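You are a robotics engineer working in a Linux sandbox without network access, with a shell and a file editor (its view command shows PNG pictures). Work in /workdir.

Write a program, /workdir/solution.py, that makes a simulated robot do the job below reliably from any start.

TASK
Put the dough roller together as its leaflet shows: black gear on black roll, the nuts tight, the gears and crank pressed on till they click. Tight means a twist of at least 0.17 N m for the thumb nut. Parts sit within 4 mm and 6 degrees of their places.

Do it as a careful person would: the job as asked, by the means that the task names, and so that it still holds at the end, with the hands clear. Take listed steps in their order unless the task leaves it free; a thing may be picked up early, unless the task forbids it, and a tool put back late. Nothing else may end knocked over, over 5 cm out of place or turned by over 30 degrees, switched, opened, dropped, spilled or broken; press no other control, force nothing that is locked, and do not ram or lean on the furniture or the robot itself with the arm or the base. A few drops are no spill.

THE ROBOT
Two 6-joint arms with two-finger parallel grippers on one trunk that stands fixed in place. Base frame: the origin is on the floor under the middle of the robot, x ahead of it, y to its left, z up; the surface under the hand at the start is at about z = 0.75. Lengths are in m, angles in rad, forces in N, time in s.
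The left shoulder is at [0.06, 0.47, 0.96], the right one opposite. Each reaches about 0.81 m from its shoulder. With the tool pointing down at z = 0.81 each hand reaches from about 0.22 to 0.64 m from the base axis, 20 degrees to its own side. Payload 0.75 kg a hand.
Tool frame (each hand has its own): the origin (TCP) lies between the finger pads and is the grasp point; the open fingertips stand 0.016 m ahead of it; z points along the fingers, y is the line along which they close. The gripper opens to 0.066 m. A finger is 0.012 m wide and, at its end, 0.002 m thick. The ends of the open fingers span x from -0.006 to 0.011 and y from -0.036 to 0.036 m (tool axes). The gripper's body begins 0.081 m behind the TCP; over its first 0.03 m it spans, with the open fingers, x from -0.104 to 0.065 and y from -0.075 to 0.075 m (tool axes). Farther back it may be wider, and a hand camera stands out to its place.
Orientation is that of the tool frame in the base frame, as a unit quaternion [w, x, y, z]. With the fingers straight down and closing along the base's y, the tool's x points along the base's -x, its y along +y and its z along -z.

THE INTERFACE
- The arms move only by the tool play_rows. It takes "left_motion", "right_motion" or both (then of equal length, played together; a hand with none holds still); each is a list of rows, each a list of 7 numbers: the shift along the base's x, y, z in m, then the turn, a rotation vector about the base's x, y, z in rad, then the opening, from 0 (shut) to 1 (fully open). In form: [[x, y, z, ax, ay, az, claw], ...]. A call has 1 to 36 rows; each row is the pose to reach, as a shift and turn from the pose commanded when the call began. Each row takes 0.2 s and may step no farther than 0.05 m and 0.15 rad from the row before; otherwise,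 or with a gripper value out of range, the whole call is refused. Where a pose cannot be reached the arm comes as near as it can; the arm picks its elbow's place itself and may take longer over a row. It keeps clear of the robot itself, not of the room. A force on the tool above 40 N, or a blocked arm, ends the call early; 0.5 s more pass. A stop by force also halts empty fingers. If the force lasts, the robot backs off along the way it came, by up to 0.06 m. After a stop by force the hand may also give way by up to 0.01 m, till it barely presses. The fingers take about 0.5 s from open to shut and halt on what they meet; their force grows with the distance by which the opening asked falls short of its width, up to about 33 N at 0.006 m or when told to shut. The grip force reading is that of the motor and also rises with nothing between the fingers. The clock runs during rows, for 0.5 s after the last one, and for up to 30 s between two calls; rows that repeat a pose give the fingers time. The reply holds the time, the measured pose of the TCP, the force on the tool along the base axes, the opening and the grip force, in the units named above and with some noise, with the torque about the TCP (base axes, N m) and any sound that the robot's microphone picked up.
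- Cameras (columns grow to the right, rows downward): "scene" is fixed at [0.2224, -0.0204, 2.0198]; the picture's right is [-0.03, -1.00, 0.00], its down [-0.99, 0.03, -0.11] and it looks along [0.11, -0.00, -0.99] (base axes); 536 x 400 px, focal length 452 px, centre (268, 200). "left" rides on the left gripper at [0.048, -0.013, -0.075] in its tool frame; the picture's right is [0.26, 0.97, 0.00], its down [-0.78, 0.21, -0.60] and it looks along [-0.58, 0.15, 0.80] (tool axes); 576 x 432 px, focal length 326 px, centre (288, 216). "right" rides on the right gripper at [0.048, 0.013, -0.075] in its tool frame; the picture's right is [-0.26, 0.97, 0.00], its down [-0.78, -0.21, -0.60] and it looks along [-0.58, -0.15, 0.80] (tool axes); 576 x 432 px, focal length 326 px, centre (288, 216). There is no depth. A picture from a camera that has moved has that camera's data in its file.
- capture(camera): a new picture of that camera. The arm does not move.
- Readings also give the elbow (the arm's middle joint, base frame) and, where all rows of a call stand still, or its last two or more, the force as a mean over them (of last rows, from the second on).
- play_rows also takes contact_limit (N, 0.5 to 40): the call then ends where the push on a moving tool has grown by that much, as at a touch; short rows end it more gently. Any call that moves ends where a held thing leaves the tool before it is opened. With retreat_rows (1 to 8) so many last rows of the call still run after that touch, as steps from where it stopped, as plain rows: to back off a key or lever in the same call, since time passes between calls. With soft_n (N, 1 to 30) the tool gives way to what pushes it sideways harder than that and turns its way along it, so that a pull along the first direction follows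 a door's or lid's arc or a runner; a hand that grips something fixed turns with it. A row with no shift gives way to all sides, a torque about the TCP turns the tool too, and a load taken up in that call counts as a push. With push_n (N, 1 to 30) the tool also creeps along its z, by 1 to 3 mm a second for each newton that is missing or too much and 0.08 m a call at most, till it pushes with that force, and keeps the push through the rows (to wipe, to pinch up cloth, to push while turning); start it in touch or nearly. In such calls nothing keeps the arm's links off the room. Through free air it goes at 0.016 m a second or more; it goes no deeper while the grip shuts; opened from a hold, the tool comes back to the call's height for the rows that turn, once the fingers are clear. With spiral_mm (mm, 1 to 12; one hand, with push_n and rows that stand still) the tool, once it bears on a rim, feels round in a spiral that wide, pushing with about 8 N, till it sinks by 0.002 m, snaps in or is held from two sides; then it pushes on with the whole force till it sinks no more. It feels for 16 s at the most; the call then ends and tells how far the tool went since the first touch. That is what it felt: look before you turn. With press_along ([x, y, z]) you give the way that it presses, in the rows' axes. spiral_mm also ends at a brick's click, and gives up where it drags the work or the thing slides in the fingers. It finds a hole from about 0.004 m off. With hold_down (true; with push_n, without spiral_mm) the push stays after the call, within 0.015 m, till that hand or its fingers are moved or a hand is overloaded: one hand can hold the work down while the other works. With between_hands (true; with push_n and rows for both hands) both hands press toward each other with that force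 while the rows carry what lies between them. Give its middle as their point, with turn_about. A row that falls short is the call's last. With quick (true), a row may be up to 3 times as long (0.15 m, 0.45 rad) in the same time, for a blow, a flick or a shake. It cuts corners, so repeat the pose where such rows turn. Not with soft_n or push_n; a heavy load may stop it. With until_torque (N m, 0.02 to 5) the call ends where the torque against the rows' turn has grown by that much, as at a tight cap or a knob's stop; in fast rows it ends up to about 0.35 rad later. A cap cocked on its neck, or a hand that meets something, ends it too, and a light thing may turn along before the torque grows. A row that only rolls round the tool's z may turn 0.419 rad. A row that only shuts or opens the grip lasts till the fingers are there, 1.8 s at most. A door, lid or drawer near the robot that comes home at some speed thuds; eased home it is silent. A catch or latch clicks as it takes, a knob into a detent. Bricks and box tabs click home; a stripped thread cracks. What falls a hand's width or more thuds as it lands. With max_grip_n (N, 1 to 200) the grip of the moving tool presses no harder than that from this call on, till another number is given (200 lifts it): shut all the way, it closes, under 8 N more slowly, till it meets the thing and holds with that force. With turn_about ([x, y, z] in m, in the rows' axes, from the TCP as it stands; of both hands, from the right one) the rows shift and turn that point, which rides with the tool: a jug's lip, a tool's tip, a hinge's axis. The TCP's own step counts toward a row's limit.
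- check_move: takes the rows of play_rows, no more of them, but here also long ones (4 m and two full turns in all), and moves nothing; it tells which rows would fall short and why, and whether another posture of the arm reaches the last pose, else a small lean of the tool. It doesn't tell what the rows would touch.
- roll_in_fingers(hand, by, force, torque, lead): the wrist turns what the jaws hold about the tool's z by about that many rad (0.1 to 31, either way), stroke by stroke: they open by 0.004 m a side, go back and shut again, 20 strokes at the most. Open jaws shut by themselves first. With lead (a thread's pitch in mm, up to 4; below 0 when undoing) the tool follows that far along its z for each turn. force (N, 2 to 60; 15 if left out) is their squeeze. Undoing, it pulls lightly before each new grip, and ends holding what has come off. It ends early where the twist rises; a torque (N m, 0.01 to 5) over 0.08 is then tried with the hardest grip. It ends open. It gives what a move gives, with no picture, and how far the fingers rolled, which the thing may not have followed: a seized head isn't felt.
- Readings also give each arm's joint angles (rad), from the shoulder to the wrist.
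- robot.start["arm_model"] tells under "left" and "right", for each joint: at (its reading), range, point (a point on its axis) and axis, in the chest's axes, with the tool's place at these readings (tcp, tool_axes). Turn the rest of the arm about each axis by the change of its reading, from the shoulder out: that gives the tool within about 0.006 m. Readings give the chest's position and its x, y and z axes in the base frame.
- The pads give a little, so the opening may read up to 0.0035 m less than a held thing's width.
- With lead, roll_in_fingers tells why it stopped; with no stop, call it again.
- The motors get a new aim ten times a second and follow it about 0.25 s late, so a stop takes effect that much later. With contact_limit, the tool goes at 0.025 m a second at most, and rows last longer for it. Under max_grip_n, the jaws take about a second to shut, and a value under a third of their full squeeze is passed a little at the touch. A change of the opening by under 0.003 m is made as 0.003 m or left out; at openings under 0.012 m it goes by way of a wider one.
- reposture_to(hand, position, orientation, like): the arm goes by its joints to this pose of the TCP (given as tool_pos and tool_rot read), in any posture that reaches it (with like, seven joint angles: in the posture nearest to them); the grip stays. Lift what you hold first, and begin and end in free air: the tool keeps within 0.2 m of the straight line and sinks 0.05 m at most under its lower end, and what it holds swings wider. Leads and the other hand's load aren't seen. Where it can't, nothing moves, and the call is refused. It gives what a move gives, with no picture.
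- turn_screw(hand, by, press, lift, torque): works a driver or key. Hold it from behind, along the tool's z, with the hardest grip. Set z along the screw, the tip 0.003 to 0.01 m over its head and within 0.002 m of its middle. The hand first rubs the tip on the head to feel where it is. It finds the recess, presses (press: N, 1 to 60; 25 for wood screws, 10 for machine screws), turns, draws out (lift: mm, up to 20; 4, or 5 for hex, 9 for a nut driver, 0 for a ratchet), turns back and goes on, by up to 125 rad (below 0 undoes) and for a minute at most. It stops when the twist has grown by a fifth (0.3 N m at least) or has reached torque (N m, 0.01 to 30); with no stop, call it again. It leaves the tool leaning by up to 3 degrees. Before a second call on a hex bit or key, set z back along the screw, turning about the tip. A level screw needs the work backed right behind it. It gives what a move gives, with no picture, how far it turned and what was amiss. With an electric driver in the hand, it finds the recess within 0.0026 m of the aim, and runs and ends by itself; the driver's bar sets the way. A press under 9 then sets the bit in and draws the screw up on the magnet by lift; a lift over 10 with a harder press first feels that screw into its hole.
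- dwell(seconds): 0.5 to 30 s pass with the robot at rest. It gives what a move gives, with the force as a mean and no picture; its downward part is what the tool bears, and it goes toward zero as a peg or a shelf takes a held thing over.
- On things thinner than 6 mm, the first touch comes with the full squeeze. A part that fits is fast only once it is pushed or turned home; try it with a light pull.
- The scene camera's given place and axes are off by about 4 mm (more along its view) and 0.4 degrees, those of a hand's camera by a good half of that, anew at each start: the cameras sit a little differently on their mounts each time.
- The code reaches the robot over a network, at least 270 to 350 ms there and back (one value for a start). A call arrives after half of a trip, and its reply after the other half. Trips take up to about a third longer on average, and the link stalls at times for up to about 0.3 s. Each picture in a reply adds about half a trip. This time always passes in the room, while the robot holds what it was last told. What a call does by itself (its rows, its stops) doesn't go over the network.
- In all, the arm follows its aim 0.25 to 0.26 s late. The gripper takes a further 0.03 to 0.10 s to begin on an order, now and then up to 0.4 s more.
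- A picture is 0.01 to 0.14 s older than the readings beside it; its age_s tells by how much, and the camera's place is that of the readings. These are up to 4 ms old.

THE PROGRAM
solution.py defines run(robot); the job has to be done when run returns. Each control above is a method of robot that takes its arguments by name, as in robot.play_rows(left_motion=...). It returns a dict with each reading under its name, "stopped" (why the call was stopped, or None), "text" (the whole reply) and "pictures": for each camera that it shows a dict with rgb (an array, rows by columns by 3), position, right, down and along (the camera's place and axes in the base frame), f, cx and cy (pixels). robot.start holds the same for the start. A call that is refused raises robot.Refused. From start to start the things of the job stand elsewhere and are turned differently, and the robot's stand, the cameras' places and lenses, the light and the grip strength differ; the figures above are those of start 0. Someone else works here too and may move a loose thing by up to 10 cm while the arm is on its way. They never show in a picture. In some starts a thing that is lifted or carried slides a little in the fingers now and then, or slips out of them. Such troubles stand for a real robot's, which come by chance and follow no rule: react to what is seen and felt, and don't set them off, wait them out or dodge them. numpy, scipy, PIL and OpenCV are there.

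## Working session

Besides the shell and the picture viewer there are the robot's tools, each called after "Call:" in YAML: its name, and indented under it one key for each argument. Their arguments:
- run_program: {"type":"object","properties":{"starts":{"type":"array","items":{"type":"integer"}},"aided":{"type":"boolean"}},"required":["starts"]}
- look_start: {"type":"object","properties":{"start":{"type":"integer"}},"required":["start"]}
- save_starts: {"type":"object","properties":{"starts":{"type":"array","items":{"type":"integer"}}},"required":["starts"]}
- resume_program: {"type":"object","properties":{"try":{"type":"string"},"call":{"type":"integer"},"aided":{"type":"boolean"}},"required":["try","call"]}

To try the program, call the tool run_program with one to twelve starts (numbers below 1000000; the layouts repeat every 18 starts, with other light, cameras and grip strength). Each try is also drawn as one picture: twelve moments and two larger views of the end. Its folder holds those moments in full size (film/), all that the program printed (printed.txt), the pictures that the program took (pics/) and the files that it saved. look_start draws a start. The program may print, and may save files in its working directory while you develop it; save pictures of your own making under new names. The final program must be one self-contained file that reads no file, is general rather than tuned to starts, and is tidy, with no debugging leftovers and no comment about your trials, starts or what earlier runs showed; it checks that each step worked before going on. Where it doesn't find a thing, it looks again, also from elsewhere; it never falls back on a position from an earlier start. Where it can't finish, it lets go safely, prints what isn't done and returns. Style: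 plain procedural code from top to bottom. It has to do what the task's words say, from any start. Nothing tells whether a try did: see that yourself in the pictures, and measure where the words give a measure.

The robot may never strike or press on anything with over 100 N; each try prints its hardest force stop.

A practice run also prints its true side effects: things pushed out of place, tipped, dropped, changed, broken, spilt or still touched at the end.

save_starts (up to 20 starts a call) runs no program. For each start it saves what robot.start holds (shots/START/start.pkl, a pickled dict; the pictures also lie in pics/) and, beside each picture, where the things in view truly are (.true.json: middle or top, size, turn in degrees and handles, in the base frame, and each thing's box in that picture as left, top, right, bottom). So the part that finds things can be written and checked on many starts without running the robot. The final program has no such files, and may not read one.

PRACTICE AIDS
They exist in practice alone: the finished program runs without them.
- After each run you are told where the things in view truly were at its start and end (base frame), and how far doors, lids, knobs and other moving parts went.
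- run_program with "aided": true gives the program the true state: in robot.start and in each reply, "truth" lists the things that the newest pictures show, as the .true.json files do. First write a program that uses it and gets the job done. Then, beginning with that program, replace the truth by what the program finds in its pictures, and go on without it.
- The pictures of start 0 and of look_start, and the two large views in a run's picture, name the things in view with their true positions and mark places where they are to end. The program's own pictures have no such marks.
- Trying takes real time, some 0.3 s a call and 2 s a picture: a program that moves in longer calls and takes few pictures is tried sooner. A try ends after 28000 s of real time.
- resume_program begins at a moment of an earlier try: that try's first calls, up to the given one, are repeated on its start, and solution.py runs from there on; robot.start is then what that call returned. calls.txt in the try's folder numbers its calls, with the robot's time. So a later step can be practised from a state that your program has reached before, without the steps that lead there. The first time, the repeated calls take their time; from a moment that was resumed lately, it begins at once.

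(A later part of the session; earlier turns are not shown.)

```bash
cd /workdir && cat src/75_handling.py src/80_fitting.py src/85_frame.py
```

```text
# ---------------------------------------------------------------- picking up and putting down

def sight(thing):
    """Looks once more at a part that the hand is about to take. Returns its pose as this hand sees it from here."""
    shape, views, others = thing['shape'], thing['views'], all_but(thing)
    found = fit(views, shape, thing['T'], belief([0.004] * 3 + [0.1] * 3), (10, 7, 5, 3, 2), others, 2.5)
    last = judge(views[-1:], shape, dict(counts=found['counts'][-1:], edges=found['edges'][-1:], seen=found['seen'][-1:]), others)
    note('  sight', round(last['quality'], 2), found['counts'][-1], difference(found['seen'][-1], thing['T'])[:3] * 1000)  #dev
    snap('sight', views[-1:], shape, found['seen'][-1:])  #dev
    if last['quality'] < 0.3 or mismatch(shape, found['seen'][-1], thing['T']) > 0.012:
        raise Setback(f"the {shape['name']} is not where it was")
    return aligned(shape, found['seen'][-1], thing['T'])


def grip(arm, grasp):
    """Shuts the fingers and checks that they have met something as wide as the grasp."""
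    set_fingers(arm, 0, 2)
    note('  grip', round(arm['width'] * 1000, 1), 'of', round(grasp['width'] * 1000, 1))  #dev
    return max(grasp['width'] - 0.005, 0.3 * grasp['width']) < arm['width'] < grasp['width'] + 0.003


def let_go(arm, opening):
    """Eases the arm, opens the fingers and draws the hand back."""
    thing, arm['held'] = arm['held'], None
    if thing:
        thing.update(T=tool_of(arm) @ thing['in hand'], state='loose', views=[])
    follow(arm, arm['q'], hold=0)
    set_fingers(arm, opening, 2)
    tool = tool_of(arm)
    for distance in (STAND_OFF, 0.6 * STAND_OFF, 0.3 * STAND_OFF):
        if np.isfinite(postures(arm, backed(tool, distance))).any():
            return glide(arm, backed(tool, distance), 0.008)


def approach(thing, hold):
    """Brings the open hand round a part, steered by its camera. Returns the part's pose as the hand last saw it."""
    arm, grasp, shape = hold['arm'], hold['grasp'], thing['shape']
    on_part, T = inv(thing['T']) @ hold['tool'], thing['T']
    park(other_arm(arm))
    arm['claw'] = grasp['opening'] / OPEN
    travel(arm, straight(arm, backed(hold['tool'], STAND_OFF), 0.02, hold['q'])[-1])
    near = 0.004 + min(0.02, np.max(TIP - apply(inv(on_part), shape['corners'])[:, 2]))
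    for distance in (near + 0.004, near):
        thing['views'] = thing['views'][-3:] + [look(arm['hand'])]
        T = sight(thing)
        tool = T @ on_part
        if distance > near:
            glide(arm, backed(tool, distance))
        else:
            line_up(arm, backed(tool, distance), tool[:3, 3], tool[:3, 2], 0.02, max(0.0005, (grasp['opening'] - grasp['width']) / 12))
    low = room_gap(apply(hold['tool'], hand_points(grasp['opening'])[:8])).min() < 0.0012
    glide(arm, shifted(tool, -0.003 * EZ * low), 0.005, None if low else 0.0012)
    note('  at grasp', difference(tool_of(arm), tool)[:3] * 1000, 'low' * int(low))  #dev
    return T


def centred(tool, T, grasp):
    """The part's pose in tool axes once the shutting fingers have squared it between them."""
    in_hand = inv(tool) @ T
    planned = inv(grasp['tools'][0])
    point, axis = apply(in_hand, grasp['point']), in_hand[:3, :3] @ planned[1, :3]
    return nudged(in_hand, np.r_[-point[1] * EY, np.cross(axis, EY)], point)


def see_held(arm, view, slack=1.0):
    """Finds the held part's pose in the fingers."""
    thing, tool = arm['held'], tool_pose(arm, view['joints'][arm['hand']])
    shape, expected = thing['shape'], tool @ thing['in hand']
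    if arm['width'] < max(thing['gripped'] - 0.004, 0.4 * thing['gripped']):
        thing.update(state='loose', views=[])
        arm['held'] = None
        raise Setback(f"the {shape['name']} has slipped out of the fingers")
    L = lever(expected[:3, 3], apply(tool, (0, 0, 0.01)))
    prior = L.T @ belief(slack * np.array([0.0012, 0.0004, 0.0012, 0.03, 0.06, 0.02]), tool[:3, :3]) @ L
    fits = []
    for spin in (0, 0.1, -0.1, 0.25, -0.25):
        guess = nudged(expected, np.r_[0, 0, 0, spin * tool[:3, 1]], apply(tool, (0, 0, 0.01)))
        fits.append(judge([view], shape, fit([view], shape, guess, prior, (14, 9, 6, 4, 3, 2), (), 0.05, guess), ()))
        if fits[0]['quality'] > 0.9 * thing.get('held quality', 0.65):
            break
    found = max(fits, key=lambda f: f['quality'])
    in_hand = inv(tool) @ aligned(shape, found['T'], expected)
    note('  held', round(found['quality'], 2), found['counts'], len(fits), difference(in_hand, thing['in hand']) * [1000, 1000, 1000, 57, 57, 57], round(arm['width'] * 1000, 1))  #dev
    snap('held', [view], shape, found['seen'])  #dev
    if found['quality'] > 0.25:
        thing.update({'in hand': in_hand, 'held quality': found['quality']})
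    thing['T'] = tool @ thing['in hand']


def pick(thing, hold):
    arm, grasp = hold['arm'], hold['grasp']
    twin = inv(thing['T']) @ hold['T']
    T = approach(thing, hold) @ twin
    tool = tool_of(arm)
    if not grip(arm, grasp):
        let_go(arm, grasp['opening'])
        raise Setback(f"the fingers missed the {thing['shape']['name']}")
    thing.pop('held quality', None)
    thing.update({'state': 'held', 'in hand': centred(tool, T, grasp), 'gripped': arm['width'], 'grasp': grasp})
    arm['held'] = thing
    glide(arm, shifted(tool_of(arm), -way_out(thing)), 0.006)
    thing.pop('way', None)
    see_held(arm, look(arm['hand']))


def tool_for(arm, T):
    return T @ inv(arm['held']['in hand'])


def carry_to(arm, T, like):
    """Carries the held part through free air to a pose and looks at it there."""
    travel(arm, nearest_posture(arm, tool_for(arm, T), like))
    view = look(arm['hand'])
    see_held(arm, view)
    return view


def set_down(arm, hold):
    """Stands the held part on the table."""
    thing = arm['held']
    carry_to(arm, shifted(hold['T'], 0.035 * EZ), hold['q'])
    glide(arm, tool_for(arm, shifted(hold['T'], 0.004 * EZ)), 0.008)
    for depth in (0.003, 0.006):
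        goal = tool_for(arm, shifted(hold['T'], -depth * EZ))
        follow(arm, straight(arm, goal, 0.002))
        note('  down', depth, difference(tool_of(arm), goal)[:3] * 1000)  #dev
        if tool_of(arm)[2, 3] - goal[2, 3] > 0.002:
            break
    let_go(arm, thing['grasp']['opening'])
    thing['T'] = settled(thing['shape'], thing['T'])


# ---------------------------------------------------------------- putting parts into their seats

def frame_seen(view):
    """The frame's pose as this view shows it, which takes the arm's remaining error out."""
    frame = things_named('frame')[0]
    found = fit([view], frame['shape'], frame['T'], belief([0.001, 0.001, 0.0003, 0.001, 0.001, 0.005]), (10, 7, 5, 3, 2), all_but(frame), 2)
    note('  frame', found['edges'], found['counts'], difference(found['seen'][0], frame['T']) * [1000, 1000, 1000, 57, 57, 57])  #dev
    snap('frame', [view], frame['shape'], found['seen'], all_but(frame))  #dev
    return found['seen'][0] if found['edges'][0] > 0.25 and found['counts'][0] > 30 else frame['T']


def leading_point(shape, T, way):
    """The middle of the side of a part that goes in first."""
    corners = apply(T, shape['corners'])
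    return T[:3, 3] + way * np.max((corners - T[:3, 3]) @ way)


def push(arm, tool, way, step=0.002):
    """Moves the tool toward a pose that may lie beyond a contact. Returns how far it stays short of it along the way."""
    follow(arm, straight(arm, tool, step))
    return (tool[:3, 3] - tool_of(arm)[:3, 3]) @ way


def hover(arm, place, step, height, offset=np.zeros(3)):
    """Lines the held part up with its seat (place, in the frame's axes), at a height before it. Returns the seat's pose."""
    shape = arm['held']['shape']
    for _ in range(3):
        view = look(arm['hand'])
        see_held(arm, view)
        frame = frame_seen(view)
        T, way = shifted(frame @ place, frame[:3, :3] @ offset), frame[:3, :3] @ step['way']
        tool = tool_for(arm, shifted(T, -way * height))
        far = miss(arm, tool)
        if far > 0.003:
            glide(arm, tool, 0.006)
        line_up(arm, tool, leading_point(shape, shifted(T, -way * height), way), way, min(shape['radius'], 0.05))
        if far < 0.006:
            break
    return T, way


def enter(arm, hold, step):
    """Brings the held part to its seat and starts it in. Returns the seat's pose and the way in."""
    place, way = inv(frame_pose()) @ hold['T'], frame_pose()[:3, :3] @ step['way']
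    travel(arm, nearest_posture(arm, tool_for(arm, shifted(hold['T'], -way * (step['entry'] + 0.013))), hold['q']))
    across = np.eye(3)[np.abs(step['way']) < 0.5]
    for offset in np.array([(0, 0), (0, 0), (1, 0), (-1, 0), (0, 1), (0, -1), (1.3, 1.3), (-1.3, -1.3), (1.3, -1.3), (-1.3, 1.3)]) @ across * MM:
        T, way = hover(arm, place, step, step['entry'] + 0.003, offset)
        tool = tool_for(arm, shifted(T, -way * (step['entry'] - 0.006)))
        short = push(arm, tool, way)
        note('  entry', offset * 1000, round(short * 1000, 1), difference(tool_of(arm), tool)[:3] * 1000)  #dev
        if short < 0.003:
            return T, way
        glide(arm, shifted(tool_of(arm), -way * 0.005), 0.004)
    raise Setback(f"the {step['name']} does not go in")


def lower_in(arm, hold, step):
    """Puts a loosely fitting part into its seat and lets go."""
    thing = arm['held']
    T, way = enter(arm, hold, step)
    for depth in list(np.arange(step['entry'] - 0.024, 0.004, -0.018)) + [0.002, -0.004]:
        short = push(arm, tool_for(arm, shifted(T, -way * depth)), way, 0.003)
        note('  lower', round(depth * 1000), round(short * 1000, 1))  #dev
        if short + depth > 0.004 and short > 0.003:
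            short = push(arm, tool_for(arm, shifted(T, -way * (depth + short - 0.012))), way, 0.003)
            note('  harder', round(short * 1000, 1))  #dev
            if short > 0.009:
                break
    let_go(arm, thing['grasp']['opening'])


def check_seat(arm, thing, step):
    """Measures how a part sits in the frame. Returns its offset from its place: a shift and a turn in the frame's axes."""
    frame, shape = things_named('frame')[0], thing['shape']
    others = all_but(thing)
    views = [look(arm['hand'])]
    views += close_views(arm, marks_of(thing), 1, others, views)
    anchors = fit(views, frame['shape'], frame['T'], belief([0.002, 0.002, 0.0003, 0.001, 0.001, 0.01]), (10, 7, 5, 3, 2), all_but(frame), 2)
    for view, seen, edges in zip(views, anchors['seen'], anchors['edges']):
        if edges > 0.25:
            view['T'] = frame['T'] @ inv(seen) @ view['T']
    home = aligned(shape, frame['T'] @ step['T'], thing['T'])
    found = max([judge(views, shape, fit(views, shape, T, belief([0.004] * 3 + [0.08] * 3), (8, 6, 4, 3, 2), others, 0.5), others)
                 for T in (home, thing['T'])], key=lambda f: f['quality'])
    thing.update(T=aligned(shape, found['T'], home), views=views)
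    offset = difference(inv(frame['T']) @ thing['T'], inv(frame['T']) @ home)
    note('  seat', round(found['quality'], 2), found['counts'], offset * [1000, 1000, 1000, 57, 57, 57], 'truth', truth_seat(step))  #dev
    snap('seat', views, shape, found['seen'], others)  #dev
    return offset if found['quality'] > 0.25 else np.ones(6)


# ---------------------------------------------------------------- bringing the frame within reach

STUDS = np.array([(x, y, 0.114) for x in (-0.0701, 0.0701) for y in (-0.0441, 0.0441)])
FOOTPRINT = np.array([(x, y, 0) for x in np.linspace(-0.125, 0.125, 26) for y in np.linspace(-0.075, 0.075, 16)])


def working_place():
    """The place nearest to the frame's own from which each stud can be reached with a hand pointing straight down."""
    T = frame_pose()
    xs, ys, yaws = np.meshgrid(np.arange(TABLE['near'] + 0.06, T[0, 3] + 0.005, 0.005), T[1, 3] + np.arange(-0.09, 0.091, 0.005),
                               np.arctan2(T[1, 0], T[0, 0]) + np.radians(np.arange(-12, 12.1, 2)))
    places = poses(np.c_[xs.ravel(), ys.ravel(), np.full(xs.size, T[2, 3])], turns(2, yaws.ravel()))

    def placed(points):
        return points @ np.swapaxes(places[:, :3, :3], 1, 2) + places[:, None, :3, 3]
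    reach = np.min([norm(placed(STUDS)[..., :2] - arm['shoulder'][:2]) for arm in ARMS.values()], 0).max(1)
    outline = placed(FOOTPRINT[[0, 7, 15, -16, -8, -1]])
    cost = norm(places[:, :3, 3] - T[:3, 3]) + 0.1 * np.abs(yaws.ravel() + np.pi / 2) + 300 * np.maximum(reach - 0.555, 0) ** 2
    cost += 3 * np.maximum(TABLE['near'] + 0.004 - outline[..., 0].min(1), 0)
    for board in things_named('rack board', 'gear board'):
        gaps = (np.abs(apply(inv(board['T']), outline)[..., :2]) - board['shape']['solids'][0].max((0, 1))[:2]).max(-1).min(1)
        cost += 30 * np.maximum(0.012 - gaps, 0)
    return places[cost.argmin()]


def between_poses(A, B, count):
    return np.array([nudged(A, difference(B, A) * share) for share in np.linspace(0, 1, count)])


def corridor_to(place):
    return np.vstack([apply(T, FOOTPRINT) for T in between_poses(frame_pose(), place, 4)])


def frame_holds(place):
    """A grasp on the frame for each hand that suits the whole way to the place, with the hands clear of each other."""
    frame = things_named('frame')[0]
    cloud, stops, options = obstacles(frame), between_poses(frame['T'], place, 3), []
    for arm in ARMS.values():
        options.append([])
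        for grasp in grasps_of(frame['shape']):
            stances = [stance(arm, T @ grasp['tools'][0], grasp, -0.002 * EZ, cloud) for T in stops]
            if all(q is not None for _, q in stances) and np.abs(stances[0][1] - stances[-1][1]).max() < 1.5:
                qs = np.array([q for _, q in stances])
                options[-1].append(dict(arm=arm, grasp=grasp, q=qs[0], cost=grasp['cost'] + np.mean([cost for cost, _ in stances]),
                                        balls=arm_balls(arm, qs + joint_error(arm, qs))))
    pairs = [(a, b) for a in options[0] for b in options[1] if a['grasp']['point'][0] < 0 < b['grasp']['point'][0]
             and (norm(a['balls'][0][:, :, None] - b['balls'][0][:, None]) - a['balls'][1] - a['balls'][1][:, None]).min() > 0.015]
    if not pairs:
        raise Setback('no way to hold the frame')
    return min(pairs, key=lambda pair: pair[0]['cost'] + pair[1]['cost'])


def put_aside(thing, keep_out):
    """Moves a loose part to a free spot away from some points."""
    inspect(thing)
    grasps, cloud = grasps_of(thing['shape']), obstacles(thing)
    holds = cheapest_way(site(thing['T'], way_out(thing), grasps), None, staging(thing['shape'], grasps, cloud, keep_out), grasps, cloud)[1]
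    if not holds:
        raise Setback(f"no way to move the {thing['shape']['name']}")
    pick(thing, holds[0])
    set_down(holds[0]['arm'], holds[1])


def drag(holds, place):
    """Slides the frame to a place with both hands."""
    frame, arms = things_named('frame')[0], [hold['arm'] for hold in holds]
    for arm, hold in zip(arms, holds):
        arm['claw'] = hold['grasp']['opening'] / OPEN
        on_frame = hold['grasp']['tools'][0]
        travel(arm, straight(arm, backed(frame['T'] @ on_frame, STAND_OFF), 0.02, hold['q'])[-1])
        tool = frame_seen(look(arm['hand'])) @ on_frame
        glide(arm, backed(tool, 0.02), within=0.0015)
        glide(arm, tool, 0.005, 0.002)
    if all([grip(arm, hold['grasp']) for arm, hold in zip(arms, holds)]):
        start, lead = frame['T'], np.zeros(6)
        seats = [inv(start) @ tool_of(arm) for arm in arms]
        before = np.array([apply(tool_of(arm), (0, 0, 0.01)) for arm in arms])
        for _ in range(12):
            change = difference(place, frame['T'])
            note('  drag', change * [1000, 1000, 1000, 57, 57, 57], lead[:3] * 1000, [NOW['read'][h + '_contact_force'] for h in ARMS])  #dev
            if norm(change[:2]) < 0.003 and abs(change[5]) < 0.025:
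                break
            goal = nudged(frame['T'], change * min(1, 0.05 / norm(change[:2])))
            stops = between_poses(frame['T'], nudged(goal, lead), 12)[1:]
            paths = {arm['hand']: aims_along(arm, [nearest_posture(arm, T @ on_frame, arm['q']) for T in stops])[0] for arm, on_frame in zip(arms, seats)}
            stopped = play(paths)['stopped']
            after = np.array([apply(tool_of(arm), (0, 0, 0.01)) for arm in arms])
            spin = np.cross(unit(before[1] - before[0]), unit(after[1] - after[0]))[2]
            frame['T'] = nudged(start, np.r_[(after - before).mean(0) * (1, 1, 0), 0, 0, np.arcsin(spin)], before.mean(0))
            lead = np.clip(lead + 0.8 * difference(goal, frame['T']), -np.array([0.025, 0.015, 0, 0, 0, 0.1]), [0.025, 0.015, 0, 0, 0, 0.1])
            if stopped:
                break
        play({arm['hand']: [resting_aim(arm, arm['q'])] * 2 for arm in arms})
    for arm, hold in zip(arms, holds):
        let_go(arm, hold['grasp']['opening'])


def refit_frame(sightings, count):
    """Finds the frame anew with both hands' cameras and adds the pictures to their calibration."""
    frame, views = things_named('frame')[0], []
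    for arm in ARMS.values():
        views += close_views(arm, apply(frame['T'], STUDS * (1, 1, 0.6)), count, ())
    for reaches in ((16, 12, 8, 6, 4, 3), (4, 3, 2)):
        found = fit(views, frame['shape'], frame['T'], belief(LYING_FLAT), reaches, all_but(frame), 3)
        frame['T'] = found['T']
        new = sightings_of(frame, views, found)
        calibrate(sightings + new, views)
    note('frame refit', found['edges'], np.array([s['misfit'] for s in new]), truth_error(frame['shape'], frame['T']))  #dev
    return new


def bring_frame_near(sightings):
    frame = things_named('frame')[0]
    for _ in range(2):
        place = working_place()
        if norm(place[:3, 3] - frame['T'][:3, 3]) < 0.009:
            break
        corridor = corridor_to(place)
        for thing in THINGS:
            if thing['state'] == 'loose' and cKDTree(corridor[:, :2]).query(apply(thing['T'], cloud_of(thing['shape']))[:, :2])[0].min() < 0.012:
                put_aside(thing, np.vstack([corridor + shift for shift in (0.03 * EY, -0.03 * EY, -0.08 * EX)]))
        before = dict(frame)
        sightings = [dict(s, thing=before) if s['thing'] is frame else s for s in sightings]
        drag(frame_holds(place), place)
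        sightings += refit_frame(sightings, 3)
```

```bash
cd /workdir && cat dev/hooks.py dev/x2.py dev/x4.py dev/x5.py dev/res.sh dev/sn.py dev/lib.py
```

```text
# ======== dev hooks
import pickle, time, traceback, sys
np.set_printoptions(precision=2, suppress=True, linewidth=170)
LOGF = open('log.pkl', 'wb'); TR = open('trace.txt', 'w', buffering=1); NOW = dict(clock=0, calls=0, pics=0, read=None, truth=None)
def note(*a): print(f"[{NOW['calls']} {NOW['clock']:.0f}s cpu{time.process_time():.0f} p{NOW['pics']}]", *a, file=TR)
def keep(**d): pickle.dump(d, LOGF); LOGF.flush()
def state():
    return dict(arms={h: {k: v for k, v in a.items() if k not in ('held', 'sample view')} for h, a in ARMS.items()}, scene=SCENE_CALIBRATION.copy(), table=dict(TABLE), casts=dict(CASTS),
                things=[dict({k: v for k, v in t.items() if k not in ('shape', 'views')}, name=t['shape']['name']) for t in THINGS], held={h: [t is a['held'] for t in THINGS] for h, a in ARMS.items()},
                steps=[next((k for k, t in enumerate(THINGS) if t is step['thing']), None) for step in STEPS])
class Spy:
    def __init__(s, r): s.r = r; s.Refused = r.Refused; s.start = r.start; NOW['read'] = r.start
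    def __getattr__(s, name):
        def f(**kw):
            NOW['calls'] += 1
            try: r = getattr(s.r, name)(**kw)
            except s.Refused as e: note('REFUSED', name, e); raise
            if r.get('truth'): NOW['truth'] = r['truth']
            if name == 'capture':
                p = dict(r['pictures'][kw['camera']]); p['rgb'] = cv2.imencode('.png', p['rgb'])[1]
                keep(cam=kw['camera'], pic=p, read={k: v for k, v in NOW['read'].items() if k not in ('pictures', 'arm_model', 'truth')}, truth=r.get('truth'), state=state(), call=NOW['calls'], where=[f.name for f in traceback.extract_stack()[-7:-1]])
                NOW['pics'] += 1
            else:
                NOW['read'] = r; NOW['clock'] = r['clock']
                extra = [l for l in r['text'].split('\n') if not l.startswith(('left_', 'right_', 'clock', 'chest', 'left joints allow', 'right joints allow')) and l.strip()]
                if r['stopped'] or extra or name not in ('play_rows', 'reposture_to'): note(name, r['stopped'], ' | '.join(extra)[:400])
                NOW['extra'] = extra
            return r
        return f
def begin(robot):
    LINK['robot'] = r = Spy(robot)
    if 'BLOB' in globals():
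        import base64, zlib
        s = pickle.loads(zlib.decompress(base64.b64decode(BLOB))); NOW['calls'] = s['call']; s = s['state']
        start = r.dwell(seconds=0.5); set_up_arms(dict(start, pictures={h: r.capture(camera=h)['pictures'][h] for h in ('left', 'right')}))
        SCENE_CALIBRATION[:] = s['scene']; TABLE.update(s['table']); CASTS.update(s['casts'])
        for t in s['things']: THINGS.append(dict(t, shape=KINDS[t['name']], views=[]))
        for h, a in ARMS.items():
            a.update(s['arms'][h]); a['aim'] = None
            a['held'] = next((t for t, k in zip(THINGS, s['held'][h]) if k), None)
        take_readings(start)
        for h, a in ARMS.items():
            w = a['width']; a['width'] = OPEN; a['sample view'] = dict(look(h), image=None); a['width'] = w
        for step, k in zip(STEPS, s.get('steps', [])): step['thing'] = None if k is None else THINGS[k]
    else: set_up_arms(robot.start)
def run(robot):
    begin(robot)
    try: experiment(robot)
    except BaseException: note(traceback.format_exc()); print('EXC', traceback.format_exc().split('\n')[-2][:150])
    keep(cam='state', state=state())
NAMES={'frame':'roller frame','tray':'flour catcher','guard':'finger guard','chute':'feed chute','block':'bearing block','bar':'clamp bar','cover':'gear cover','nut':'thumb nut','white gear':'white roll gear','black gear':'black roll gear','drive roll':'drive roll','idler roll':'idler roll','crank':'crank'}
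TRUTH = {}; SNAPS = []
def truth_of(name, c):
    tt = [t for t in (NOW['truth'] or []) if NAMES[name] in t['name']]
    return min(tt, key=lambda t: norm(c - t['centre'])) if tt else None
def truth_error(shape, T):
    c = apply(T, shape['middle']); t = truth_of(shape['name'], c)
    return f"at {np.round(c * 1000)} up {T[2, :3]}" + (f" err {np.round((c - t['centre']) * 1000)} tilt {t.get('tilt')}" if t else '')
def truth_seat(step):
    f = truth_of('frame', np.zeros(3)); c = apply(frame_pose() @ step['T'], KINDS[step['name']]['middle']); t = truth_of(step['name'], c)
    if not (f and t): return None
    F = pose(np.array(f['centre']) * (1, 1, 0) + 0.75 * EZ, frame_pose()[:3, :3])
    return np.round((apply(inv(F), t['centre']) - apply(step['T'], KINDS[step['name']]['middle'])) * 1000, 1), t.get('tilt'), t.get('turn')
def snap(tag, views, shape, seen, others=()):
    for view, T in zip(views, seen):
        im = (255 * (np.clip((view['image'] / 15.) ** 2 - 8, 0, 255) / 255) ** 0.8).astype(np.uint8)
        idx = edges_in_view(view, shape, T, others)[0]
        keep(cam='snap', tag=tag + ' ' + shape['name'], call=NOW['calls'], jpg=cv2.imencode('.jpg', im, [cv2.IMWRITE_JPEG_QUALITY, 88])[1], uv=project(view, apply(T, shape['edge'][idx]))[0].astype(np.float32))
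def pic(tag, hand):
    v = look(hand); im = (255 * (np.clip((v['image'] / 15.) ** 2 - 8, 0, 255) / 255) ** 0.8).astype(np.uint8)
    keep(cam='snap', tag=tag, call=NOW['calls'], jpg=cv2.imencode('.jpg', im, [cv2.IMWRITE_JPEG_QUALITY, 88])[1], uv=np.zeros((0, 2))); return v
def in_frame(arm): return apply(inv(frame_pose()), tool_of(arm)[:3, 3]) * 1000
def felt(arm): r = NOW['read']; h = arm['hand']; return f"F {r[h + '_contact_force']} T {r[h + '_torque']} w {r[h + '_gripper_width']} g {r[h + '_grasp_force']}"
def truths(name): return [(np.round(np.array(t['centre']) * 1000, 1), {k: v for k, v in t.items() if k not in ('centre', 'name', 'size', 'box', 'boxes', 'top')}) for t in NOW['truth'] or [] if NAMES[name] in t['name']]
def fetch(step, i):
    for attempt in range(4):
        try:
            thing = min([t for t in things_named(step['name']) if t['state'] == 'loose'], key=lambda t: norm(middle_of(t) - frame_pose()[:3, 3]))
            inspect(thing)
            r = plan(thing, step)
            note('PLAN', i, step['name'], r and (r[0]['arm']['hand'], r[0]['grasp']['point'] * 1000, r[0]['tool'][:3, 2], r[1]['tool'][:3, 2], r[2]))
            if not r: return None, None
            arm = r[0]['arm']; pick(thing, r[0])
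            if r[2]: return arm, r[1]
            set_down(arm, r[1])
        except Setback as e:
            note('SETBACK', e)
def experiment(robot):
    views, sightings = survey()
    note('missing', take_stock(views, 0.3))
    bring_frame_near(sightings)
    keep(cam='state', state=state(), call=NOW['calls'], tag='frame')
    for i, step in enumerate(STEPS[:7]):
        for attempt in range(4):
            try:
                thing = min([t for t in things_named(step['name']) if t['state'] == 'loose'], key=lambda t: norm(middle_of(t) - frame_pose()[:3, 3]))
                inspect(thing)
                r = plan(thing, step)
                note('PLAN', i, step['name'], r and (r[0]['arm']['hand'], r[0]['grasp']['point'] * 1000, r[0]['tool'][:3, 2], r[1]['tool'][:3, 2], r[2]))
                if not r: return
                arm = r[0]['arm']; pick(thing, r[0])
                if not r[2]: set_down(arm, r[1]); continue
                lower_in(arm, r[1], step); check_seat(arm, thing, step); thing['state'] = 'fixed'
                keep(cam='state', state=state(), call=NOW['calls'], tag=i)
                break
            except Setback as e:
                note('SETBACK', e)
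                for arm in ARMS.values():
                    if arm['held']: return
def roll(arm, angle, step=0.41, **options):
    if arm['aim'] is None: reposture(arm, resting_aim(arm, arm['q']))
    axis = chain(arm, arm['aim'])[0][:3, 2]
    rows = [[0, 0, 0] + (axis * a).tolist() + [arm['claw']] for a in np.linspace(0, angle, int(abs(angle) / step) + 2)[1:]]
    arm['aim'] = arm['aim'] + (0, 0, 0, 0, 0, angle * arm['side'])
    reply = call('play_rows', **{arm['hand'] + '_motion': rows}, **options)
    if reply['stopped'] or 'short' in reply['text']: arm['aim'] = None
    return reply
def experiment(robot):
    step = STEPS[7]; arm = ARMS['right']; thing = arm['held']; arm['held'] = None; thing['state'] = 'fixed'
    thing['T'] = frame_pose() @ shifted(step['T'], 0.005 * EZ)
    arm['claw'] = 0.034 / OPEN
    def nut(): return [t for t in truths('nut') if t[0][2] > 800]
    frame = frame_seen(look('right'))
    R = tool_of(arm)[:3, :3]; R = turn(np.cross(R[:, 2], -EZ)) @ R
    height = 0.005
    def at(h): return pose(apply(frame @ step['T'], (0, 0, h + 0.004 + TIP + 0.003)), R)
    glide(arm, at(0.025)); q = arm['q'].copy(); roll(arm, -2.7 - q[5]); R = tool_of(arm)[:3, :3]; R = turn(np.cross(R[:, 2], -EZ)) @ R
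    note('after roll', in_frame(arm), arm['q'])
    line_up(arm, at(0.02), at(0.02)[:3, 3], -EZ, 0.03); glide(arm, at(height), 0.005, 0.001); pic('nut', 'right'); note('ready', in_frame(arm), nut())
    for k in range(12):
        set_fingers(arm, 0, 1); note('shut', in_frame(arm), felt(arm))
        keep(cam='state', state=state(), call=NOW['calls'])
        for j in range(2):
            r = roll(arm, 2.7, until_torque=0.12); note('  turned', in_frame(arm), felt(arm), arm['q'][5], None if arm['aim'] is None else arm['aim'][5])
            if r['stopped']: break
        pic('nut', 'right'); note(nut())
        if r['stopped']:
            for j in range(8):
                roll(arm, 0.02); note('   creep', felt(arm), arm['q'][5], arm['aim'][5])
                if abs(NOW['read']['right_torque'][2]) > 0.3: break
            pic('nut', 'right'); note(nut())
            if j < 7: break
        set_fingers(arm, 0.034, 1); roll(arm, -2.7 - arm['q'][5]); note('back', in_frame(arm), felt(arm))
        height -= 0.0008
        glide(arm, at(max(height, 0)), 0.005, 0.001)
    set_fingers(arm, 0.034, 1); glide(arm, at(0.03)); pic('nut', 'right'); note(nut())
def roll(arm, angle, step=0.41, **options):
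    if arm['aim'] is None: reposture(arm, resting_aim(arm, arm['q']))
    axis = chain(arm, arm['aim'])[0][:3, 2]
    rows = [[0, 0, 0] + (axis * a).tolist() + [arm['claw']] for a in np.linspace(0, angle, int(abs(angle) / step) + 2)[1:]]
    arm['aim'] = arm['aim'] + (0, 0, 0, 0, 0, angle * arm['side'])
    reply = call('play_rows', **{arm['hand'] + '_motion': rows}, **options)
    if reply['stopped'] or 'short' in reply['text']: arm['aim'] = None
    return reply
def experiment(robot):
    arm = ARMS['right']; step = STEPS[7]
    frame = frame_seen(look('right')); R = tool_of(arm)[:3, :3]; R = turn(np.cross(R[:, 2], -EZ)) @ R
    def at(h): return pose(apply(frame @ step['T'], (0, 0, h + 0.004 + TIP + 0.003)), R)
    glide(arm, at(0), 0.005, 0.001); set_fingers(arm, 0, 1)
    for j in range(14):
        roll(arm, 0.015 if j < 5 else 0.06); note('   creep', felt(arm), round(arm['q'][5], 3), round(arm['aim'][5], 3))
    pic('nut', 'right'); note([t for t in truths('nut') if t[0][2] > 800])
    let_go(arm, 0.034)
    for i in (11, 12, 13, 14):
        step = STEPS[i]; arm, hold = fetch(step, i)
        if not arm: continue
        thing = arm['held']; keep(cam='state', state=state(), call=NOW['calls'], tag='fetched')
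        try:
            if i == 13: lower_in(arm, hold, step)
            else:
                T, way = enter(arm, hold, step)
                for depth in list(np.arange(step['entry'] - 0.012, 0.006, -0.012)) + [0.004, 0, -0.004, -0.008, -0.012, -0.016, -0.02, -0.025, -0.03]:
                    short = push(arm, tool_for(arm, shifted(T, -way * depth)), way, 0.003); x = NOW['extra']
                    note('  press', round(depth * 1000), 'left', round((short + depth) * 1000, 1), felt(arm))
                    if depth < 0.005: pic('press', arm['hand']); note('      ', truths(step['name']), truths('frame')[0][0] if truths('frame') else '')
                    if 'click' in str(x): break
                let_go(arm, thing['grasp']['opening'])
            check_seat(arm, thing, step); thing['state'] = 'fixed'
            keep(cam='state', state=state(), call=NOW['calls'], tag=i)
        except Setback as e:
            note('SETBACK', e); return
#!/bin/bash
# res.sh RUN START CALL script... : build with the state saved at that call
cd /workdir; python3 - "$1" "$2" "$3" > /tmp/blob.py <<'P'
import sys,pickle,zlib,base64;sys.path.insert(0,'dev');from sn import stream
L=[l for l in stream(*sys.argv[1:3]) if 'state' in l and l.get('call')==int(sys.argv[3])]
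print('BLOB=%r'%base64.b64encode(zlib.compress(pickle.dumps(dict(call=L[-1]['call'],state=L[-1]['state'])))))
P
shift 3; ./build.sh /tmp/blob.py "$@"
# sn.py RUN START [tag-substring|call range a-b] [zoom] : shows snaps with overlay, cropped round the overlay
import sys,glob,pickle,numpy as np,cv2
sys.path.insert(0,'/workdir/dev');from lg import grid
def stream(run,start):
    f=open(glob.glob(f'/workdir/runs/{int(run):03d}_start{start}/log.pkl')[0],'rb');L=[]
    while True:
        try:L.append(pickle.load(f))
        except Exception:return L
if __name__=='__main__':
    L=stream(*sys.argv[1:3]);sel=sys.argv[3].split(',');W=int(sys.argv[4]) if len(sys.argv)>4 else 380;ims=[];lab=[]
    def ok(l):
        r=[s for s in sel if s[0].isdigit()];t=[s for s in sel if not s[0].isdigit()]
        return (not r or any(int(s.split('-')[0])<=l['call']<=int(s.split('-')[-1]) for s in r)) and (not t or any(s in l['tag'] for s in t))
    for l in L:
        if l['cam']=='snap' and ok(l):
            im=cv2.imdecode(l['jpg'],1);uv=l['uv']
            if len(uv):c=(uv.min(0)+uv.max(0))/2;s=np.clip(np.ptp(uv,axis=0).max()*1.3,130,576)
            else:c=np.array([288,216]);s=576
            k=W/s;o=c-np.array([s,s*.8])/2
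            im=cv2.warpAffine(im,np.array([[k,0,-o[0]*k],[0,k,-o[1]*k]]),(W,int(W*.8)),flags=cv2.INTER_CUBIC)
            for p in (uv-o)*k:cv2.circle(im,tuple(int(x) for x in np.round(p*16)),11,(255,0,255),-1,cv2.LINE_AA,4)
            ims.append(im);lab.append(f"{l['call']} {l['tag']}")
    print(len(ims));grid(ims[:16],cols=max(1,1540//W),labels=lab)
import sys,glob,time,pickle; sys.path.insert(0,'/workdir/dev')
for f in sorted(glob.glob('/workdir/src/*.py')): exec(compile(open(f).read(),f,'exec'))
from lg import load,grid
np.set_printoptions(precision=2,suppress=True,linewidth=170)
def show(view,items,sc=1,size=None,centre=None,others=(),cols=((255,0,255),(0,255,0),(0,200,255))):
    im=np.clip((view['image']/15.)**2-8,0,255);im=(255*(im/255)**0.8).astype(np.uint8)
    im[view['free']==0]=im[view['free']==0]*[1,0.8,0.8]
    if size is None: o=np.zeros(2);size=im.shape[1::-1]
    else:
        if centre is None: centre=project(view,apply(items[0][1],items[0][0]['middle']))[0]
        o=np.array(centre)-np.array(size)/2
    im=cv2.warpAffine(im,np.array([[sc,0,-o[0]*sc],[0,sc,-o[1]*sc]]),(int(size[0]*sc),int(size[1]*sc)),flags=cv2.INTER_CUBIC)
    for it in items:
        sh,T=it[:2];idx=edges_in_view(view,sh,T,[t for t in others if t['T'] is not T])[0]
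        if len(idx)==0: continue
        for p in (project(view,apply(T,sh['edge'][idx]))[0]-o)*sc: cv2.circle(im,tuple(int(x) for x in np.round(p*16)),int(8+3*min(sc,2)),cols[it[2] if len(it)>2 else 0],-1,cv2.LINE_AA,4)
    return im
def views11(n):
    L=load(f'/workdir/runs/011_start{n}/log.pkl');CASTS.clear();THINGS.clear();set_up_arms(L[0]['start']);return L
def view_of(l):
    take_readings(l['read']);return make_view(l['cam'],l['pic'])
def calibrated(n):
    L=views11(n);c,s,T=pickle.load(open(f'/workdir/dev/cal{n}.pkl','rb'));SCENE_CALIBRATION[:]=s
    for h in c: ARMS[h]['calibration'],ARMS[h]['mount']=c[h]
    V=[view_of(l) for l in L[1:]]
    for v,l in zip(V,L[1:]): v['tag']=l['tag'];v['l']=l
    return V,T
def rect(V,T,lo,hi,z,sc=2,step=20):
    # best-view mosaic on plane z of frame T (mm); picture right=+x, up=+y
    a=np.arange(lo[0],hi[0],1/sc);b=np.arange(hi[1],lo[1],-1/sc)
    P=apply(T,np.insert(np.stack(np.meshgrid(a,b),-1),2,z,axis=2)*MM);best=np.zeros(P.shape[:2]);out=np.zeros(P.shape,np.uint8)
    for v in V:
        uv,d=project(v,P);r=v['T'][:3,3]-P;w=in_sight(v,P)*v['f']/norm(r)*unit(r)[...,2]**4
        im=pixels(v['image'],uv);out[w>best]=im[w>best];best=np.maximum(best,w)
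    out=(255*(np.clip((out/15.)**2-8,0,255)/255)**0.8).astype(np.uint8)
    for x in np.arange(np.ceil(lo[0]/step)*step,hi[0],step):
        for y in np.arange(np.ceil(lo[1]/step)*step,hi[1],step): cv2.circle(out,(int((x-lo[0])*sc),int((hi[1]-y)*sc)),1,(255,0,255),-1)
        if x%(2*step)==0: cv2.putText(out,f'{x:.0f}',(int((x-lo[0])*sc)-10,out.shape[0]-3),0,0.35,(0,0,255),1,cv2.LINE_AA)
    for y in np.arange(np.ceil(lo[1]/step)*step,hi[1],step):
        if y%(2*step)==0: cv2.putText(out,f'{y:.0f}',(1,int((hi[1]-y)*sc)+4),0,0.35,(0,0,255),1,cv2.LINE_AA)
    return out
def flat(x,y,yaw=-90,z=0.75): return pose((x,y,z),turn(EZ*np.radians(yaw)))
from sn import stream
def enter_state(l):
    s=l['state'];SCENE_CALIBRATION[:]=s['scene'];TABLE.update(s['table']);CASTS.clear();CASTS.update(s['casts']);THINGS.clear()
    for t in s['things']: THINGS.append(dict(t,shape=KINDS[t['name']],views=[]))
    for h,a in s['arms'].items():
        ARMS[h]=dict(a);ARMS[h]['held']=next((t for t,k in zip(THINGS,s['held'][h]) if k),None)
    for step,k in zip(STEPS,s.get('steps',[])): step['thing']=None if k is None else THINGS[k]
def view_at(l):
    enter_state(l);return make_view(l['cam'],dict(l['pic'],rgb=cv2.imdecode(l['pic']['rgb'],1)))
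def note(*a): print(*a) if LOUD[0] else None
LOUD=[1]
def snap(*a): pass
def truth_error(*a): return ''
```

```bash
cd /workdir && cat dev/u4.py dev/t8.py dev/t9.py dev/mock.py; ls runs | tail -30; ls pics | head -30
```

```text
from lib import *
S=[]
for r,s,groups in ((14,9,((124,126,128),(151,153,155))),(14,6,((131,133),)),(14,7,((106,108),))):
  L=[l for l in stream(r,s) if 'pic' in l]
  for g in groups:
    V=[view_at(l) for l in L if l['call'] in g];l=[l for l in L if l['call']>g[-1]][0];enter_state(l);t=things_named('tray')[0];S.append((V,t['T']))
def model(p):
    a,b,h,r,t,d,e,f,c=p
    def ring(i): x,y=a-i,b-i;return np.array([(x,-y),(x,y),(-x,y),(-x,-y)])
    def band(o0,i0,z0,o1,i1,z1): return [prism(2,[ring(o0)[k-1],ring(o0)[k],ring(i0)[k],ring(i0)[k-1]],z0,z1,[ring(o1)[k-1],ring(o1)[k],ring(i1)[k],ring(i1)[k-1]]) for k in range(4)]
    return make_shape([prism(2,ring(d),0,f)]+band(d,e,f,t-.4,t+.4,h-r)+mirrored([rod(0,r,c-a,a-c,(b-r,h-r),sides=12)],1)+mirrored([rod(1,r,c-b,b-c,(a-r,h-r),sides=12)],0),4)
def score(p,sh=None):
    sh=sh or model(p);tot=[]
    for V,T in S:
        f=fit(V,sh,T,belief([.004,.004,.0025,.004,.004,.1]),(6,4,3,2),(),0.7);tot.append(f['edges']@f['counts']/f['counts'].sum())
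    return np.mean(tot)
print(score(0,KINDS['tray']))
p=np.array([47.3,62.3,18,1.4,1.4,4,4.8,1.0,2]);best=score(p)
for it,st in enumerate((.6,.5,.3,.2)):
    for k in (6,5,3,0,1,2,7,4):
        for sg in (1,-1):
            for _ in range(3):
                q=p.copy();q[k]+=sg*st
                if q[6]<q[5]+.3 or q[7]<.3 or q[3]<.5: break
                s=score(q)
                if s>best: best,p=s,q
                else: break
    print(p,best)
sh=model(p);ims=[]
for V,T in S:
    f=fit(V,sh,T,belief([.004,.004,.0025,.004,.004,.1]),(6,4,3,2),(),0.7)
    for v,T in list(zip(V,f['seen']))[:2]: ims.append(show(v,[(sh,T)],2.5,(150,130),project(v,apply(T,sh['corners'][::5]))[0][np.argmin(norm(apply(T,sh['corners'][::5])-v['T'][:3,3])+9*~in_sight(v,apply(T,sh['corners'][::5])))]))
grid(ims,cols=4)

print([fit(V,sh,T,belief([.004,.004,.0025,.004,.004,.1]),(6,4,3,2),(),0.7)['T'][2,3]*1000 for V,T in S])exec(open('dev/lib.py').read())
def world(n):
    set_up_arms(pickle.load(open(f'shots/{n}/start.pkl','rb')));THINGS.clear()
    for a,T in pickle.load(open(f'dev/things{n}.pkl','rb')): THINGS.append(dict(shape=KINDS[a],T=T,state='fixed' if a in('frame','leaflet') or 'board' in a else 'loose'))
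    V,F=calibrated(n) if 0 else (0,0)
    TABLE.update(near=[apply(t['T'],t['shape']['corners'])[:,0].min() for t in things_named('rack board','gear board')][0]-0.035,right=-0.69)
    for t in THINGS[4:]: t['T']=settled(t['shape'],t['T'])
def aside(t):
    cells,ti=free_spots(t['shape']['radius'],obstacles(t),np.vstack([corridor_to(frame_pose())]));t['T']=settled(t['shape'],shifted(t['T'],(cells[3]-middle_of(t))*(1,1,0)))
    c=apply(t['T'],t['shape']['corners']);t['T']=shifted(t['T'],-EZ*(c[:,2]-floor_under(c)).min())
def desc(h): 
    z=h['tool'][:3,2];return f"{h['arm']['hand'][0]}{[p['point'] is h['grasp']['point'] for p in PINCHES[nm]].index(True)}:{np.degrees(np.arccos(-z[2])):.0f}"
if __name__=='__main__':
  for n in map(int,sys.argv[1:]):
    world(n);t0=time.time();P=working_place();nm='frame'
    try: hs=frame_holds(P);o=[(h['grasp']['point']*1000).round().tolist()+[round(h['cost'],1)] for h in hs]
    except Setback as e: o=e
    C=corridor_to(P);tree=cKDTree(C[:,:2])
    blk=[t for t in THINGS if t['state']=='loose' and tree.query(apply(t['T'],t['shape']['corners'])[:,:2])[0].min()<0.015]
    print(n,'near',TABLE['near'].round(3),frame_pose()[:2,3]*1000,P[:2,3]*1000,np.degrees(np.arctan2(P[1,0],P[0,0])).round(),o,[t['shape']['name'] for t in blk],round(time.time()-t0,1))
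    things_named('frame')[0]['T']=P
    for t in blk: aside(t)
    out=''
    for s in STEPS:
        nm=s['name'];c=[t for t in things_named(nm) if t['state']=='loose'];t0=time.time()
        if not c: continue
        t=c[0];out+=f' {nm[:5]}'
        for hop in range(4):
            r=plan(t,s)
            if not r: out+=' NONE';break
            out+=f' {desc(r[0])}>{desc(r[1])[1:].split(":")[1]}';t['T']=r[1]['T']
            if r[2]: break
        out+=f' ({time.time()-t0:.0f});' if time.time()-t0>2 else ';'
        t['T']=frame_pose()@s['T'];t['state']='fixed'
    print(out,flush=True)
exec(open('dev/t8.py').read().split("if __name__")[0])
def feas(where,grasps,cloud):
    out=[];why={}
    for k,h,g,tw in zip(*np.nonzero(np.isfinite(where['costs']))):
        tool=where['places'][k]@grasps[g]['tools'][tw];arm=ARMS[HANDS[h]];c,q=stance(arm,tool,grasps[g],where['way'],nearby(cloud,tool[None,:3,3],0.27))
        if q is not None: out.append((round(c,1),HANDS[h][0],int(g),[p['point'] is grasps[g]['point'] for p in PINCHES[nm]].index(True),int(np.degrees(np.arccos(-tool[2,2])))))
        else:
            gp=hand_room(tool[None],grasps[g]['opening'],cloud)[0];w='hand' if gp<0.0008 else 'ik/way';why[w]=why.get(w,0)+1;why['best']=max(why.get('best',-99),round(gp*1000,1))
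    best={}
    for o in sorted(out)[::-1]: best[o[1],o[3]]=o
    return len(out),' '.join(f'{o[1]}p{o[3]}:{o[0]:.1f}/{o[4]}d' for o in sorted(best.values())[:14]),{k:float(v) for k,v in why.items()}
if __name__=='__main__':
  n=int(sys.argv[1]);world(n);P=working_place();things_named('frame')[0]['T']=P
  tree=cKDTree(corridor_to(P)[:,:2])
  for t in THINGS:
    if t['state']=='loose' and tree.query(apply(t['T'],t['shape']['corners'])[:,:2])[0].min()<0.015: aside(t)
  for i,s in enumerate(STEPS):
    nm=s['name'];t=[t for t in things_named(nm) if t['state']=='loose'][0]
    if str(i) in sys.argv[2].split(','):
        grasps,cloud=grasps_of(t['shape']),obstacles(t);c=apply(t['T'],t['shape']['corners'])
        print(i,nm,'at',middle_of(t)*1000,'d',[round(float(norm((middle_of(t)-a['shoulder'])[:2])),3) for a in ARMS.values()],'up',t['T'][2,:3],'x',t['T'][:3,0],'low',round((c[:,2]-floor_under(c)).min()*1000,1));print('  start',*feas(site(t['T'],way_out(t),grasps),grasps,cloud));print('  goal',*feas(seat_site(s,grasps),grasps,cloud))
    t['T']=frame_pose()@s['T'];t['state']='fixed'
# kinematics-only mock with a flat-shaded renderer: catches plain code errors offline.  usage: mock.py N(things of run 11)
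import sys,os,pickle,runpy,numpy as np,cv2
from scipy.spatial.transform import Rotation
os.makedirs('/tmp/mock',exist_ok=True);os.chdir('/tmp/mock')
G={};exec(compile(open('/workdir/solution.py').read(),'solution.py','exec'),G);globals().update({k:G[k] for k in('chain','pose','inv','apply','nudged','postures','KINDS','unit','norm','faces_of','box','finger_poses','turn')})
n=int(sys.argv[1]);START=pickle.load(open(f'/workdir/shots/{n}/start.pkl','rb'))
W=[dict(name=a,T=T) for a,T in pickle.load(open(f'/workdir/dev/things{n}.pkl','rb'))]
COL=dict(teal=(60,150,130),red=(190,50,45),yellow=(220,175,30),wood=(200,160,105),black=(45,45,48),steel=(200,200,205),white=(240,240,238))
G['set_up_arms'](START);A={h:dict(a,calibration=np.zeros(24),w=0.066) for h,a in G['ARMS'].items()}
near=min(apply(w['T'],KINDS[w['name']]['corners'])[:,0].min() for w in W if 'board' in w['name'])-0.035
def render(T,f,size):
    S=2;im=np.full((size[0]*S,size[1]*S,3),100,np.uint8);F=[]
    items=[(box(near*1000,near*1000+800,-690 if n in(4,5) else -640,560,725,750),(150,150,150),-2)]
    for w in W:
        sh=KINDS[w['name']]
        for k,s in enumerate(sh['solids']):
            d=norm(sh['skin']-s.mean((0,1)));c=sh['colour'][np.argmin(np.abs(G['depth_outside'](dict(planes=faces_of(s),starts=[0]),sh['skin'])))]
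            items.append((apply(w['T'],s),COL[c],-1 if k==0 and w['name'] in('frame','rack board','gear board') else 0))
    for a in A.values():
        for M in finger_poses(chain(a,a['q'])[0],a['w']): items.append((apply(M,KINDS['finger']['solids'][0]),(30,30,30),0))
    for s,c,lay in items:
        m=s.shape[1];pl=faces_of(s)
        for P,p in zip([np.array([s[0,i],s[0,(i+1)%m],s[1,(i+1)%m],s[1,i]]) for i in range(m)]+[s[0],s[1]],pl):
            if p[:3]@T[:3,3]>p[3]:
                C=apply(inv(T),P);o=[]
                for a,b in zip(C,np.roll(C,-1,0)):
                    if a[2]>.005:o.append(a)
                    if (a[2]>.005)!=(b[2]>.005):o.append(a+(b-a)*(.005-a[2])/(b[2]-a[2]))
                if len(o)>2: C=np.array(o);F.append((lay,-norm(C.mean(0)),(C[:,:2]/C[:,2:]*f+np.array(size[::-1])/2)*S-0.5,np.array(c)*(0.65+0.35*p[:3]@unit([.4,.25,1]))))
    for _,_,uv,c in sorted(F,key=lambda x:x[:2]): cv2.fillConvexPoly(im,np.clip(uv*4,-1e6,1e6).round().astype(np.int32),c.tolist(),cv2.LINE_8,2)
    return cv2.resize(im,size[::-1],interpolation=cv2.INTER_AREA)
class Robot:
    class Refused(Exception): pass
    start=START;clock=0
    def reply(s):
        r=dict(clock=round(s.clock,1),stopped=None,text='')
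        for h,a in A.items():
            T=chain(a,a['q'])[0];x,y,z,w=Rotation.from_matrix(T[:3,:3]).as_quat()
            r.update({h+'_tool_pos':T[:3,3].tolist(),h+'_tool_rot':[w,x,y,z],h+'_joint angles':np.insert(a['q'],2,0).tolist(),h+'_gripper_width':a['w']})
        return r
    def go(s,a,T,like):
        q=postures(a,T)[0];d=np.nan_to_num(np.abs(q-like).max(1),nan=9)
        if d.min()>8: print('mock: unreachable');return
        a['cmd']=T;a['qc']=q[d.argmin()];g=G['gravity_load'](a,a['qc']);c=a['qc']+G['SAG']*g;b=G['BAND']+G['BAND_PER_LOAD']*abs(g);a['q']=np.clip(a['q'],c-b,c+b)
    def reposture_to(s,hand,position,orientation,like):
        w,x,y,z=orientation;s.go(A[hand],pose(position,Rotation.from_quat([x,y,z,w]).as_matrix()),np.delete(like,2));s.clock+=3;return s.reply()
    def play_rows(s,**kw):
        for h,a in A.items():
            if h+'_motion' in kw:
                R=np.array(kw[h+'_motion']);d=np.diff(np.vstack([np.zeros(7),R]),axis=0);assert len(R)<=36 and norm(d[:,:3]).max()<=.05
                assert max(norm(G['turn_vector'](turn(x[3:6])@turn(y[3:6]).T)) for x,y in zip(R,np.vstack([np.zeros(7),R])))<=.15
                T=a['cmd']
                for r in R: s.go(a,nudged(T,r[:6]),a['qc'])
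                a['w']=R[-1,6]*0.066
        s.clock+=0.85+0.2*len(R);return s.reply()
    def dwell(s,seconds): s.clock+=seconds;return s.reply()
    def capture(s,camera):
        p=dict(START['pictures'][camera]);T=G['camera_as_given'](p)
        if camera in A: a=A[camera];T=chain(a,a['q'])[0]@a['given mount'];p.update(position=T[:3,3],right=T[:3,0],down=T[:3,1],along=T[:3,2]);T=chain(a,a['q'])[0]@a['mount']
        p['rgb']=render(T,p['f'],p['rgb'].shape[:2]);cv2.imwrite('/tmp/mock/last.png',p['rgb'][...,::-1]);return dict(pictures={camera:p})
G['run'](Robot());print(open('trace.txt').read()[-int(sys.argv[2]) if len(sys.argv)>2 else -1500:])
002_start1
003_start0
004_start0
005_start0
006_start0
007_start15
008_start15
008_start2
009_start3
010_start0
011_start0
011_start1
011_start2
011_start3
011_start4
011_start5
011_start6
011_start7
011_start8
012_start12
012_start9
013_start12
013_start9
014_start6
014_start7
014_start9
015_start9
016_start9
017_start9
a.png
b.png
f0.png
f1.png
f2.png
f3.png
f4.png
f5.png
f6.png
f7.png
f8.png
l1.png
l2.png
m.png
m0.png
m1.png
m2.png
```

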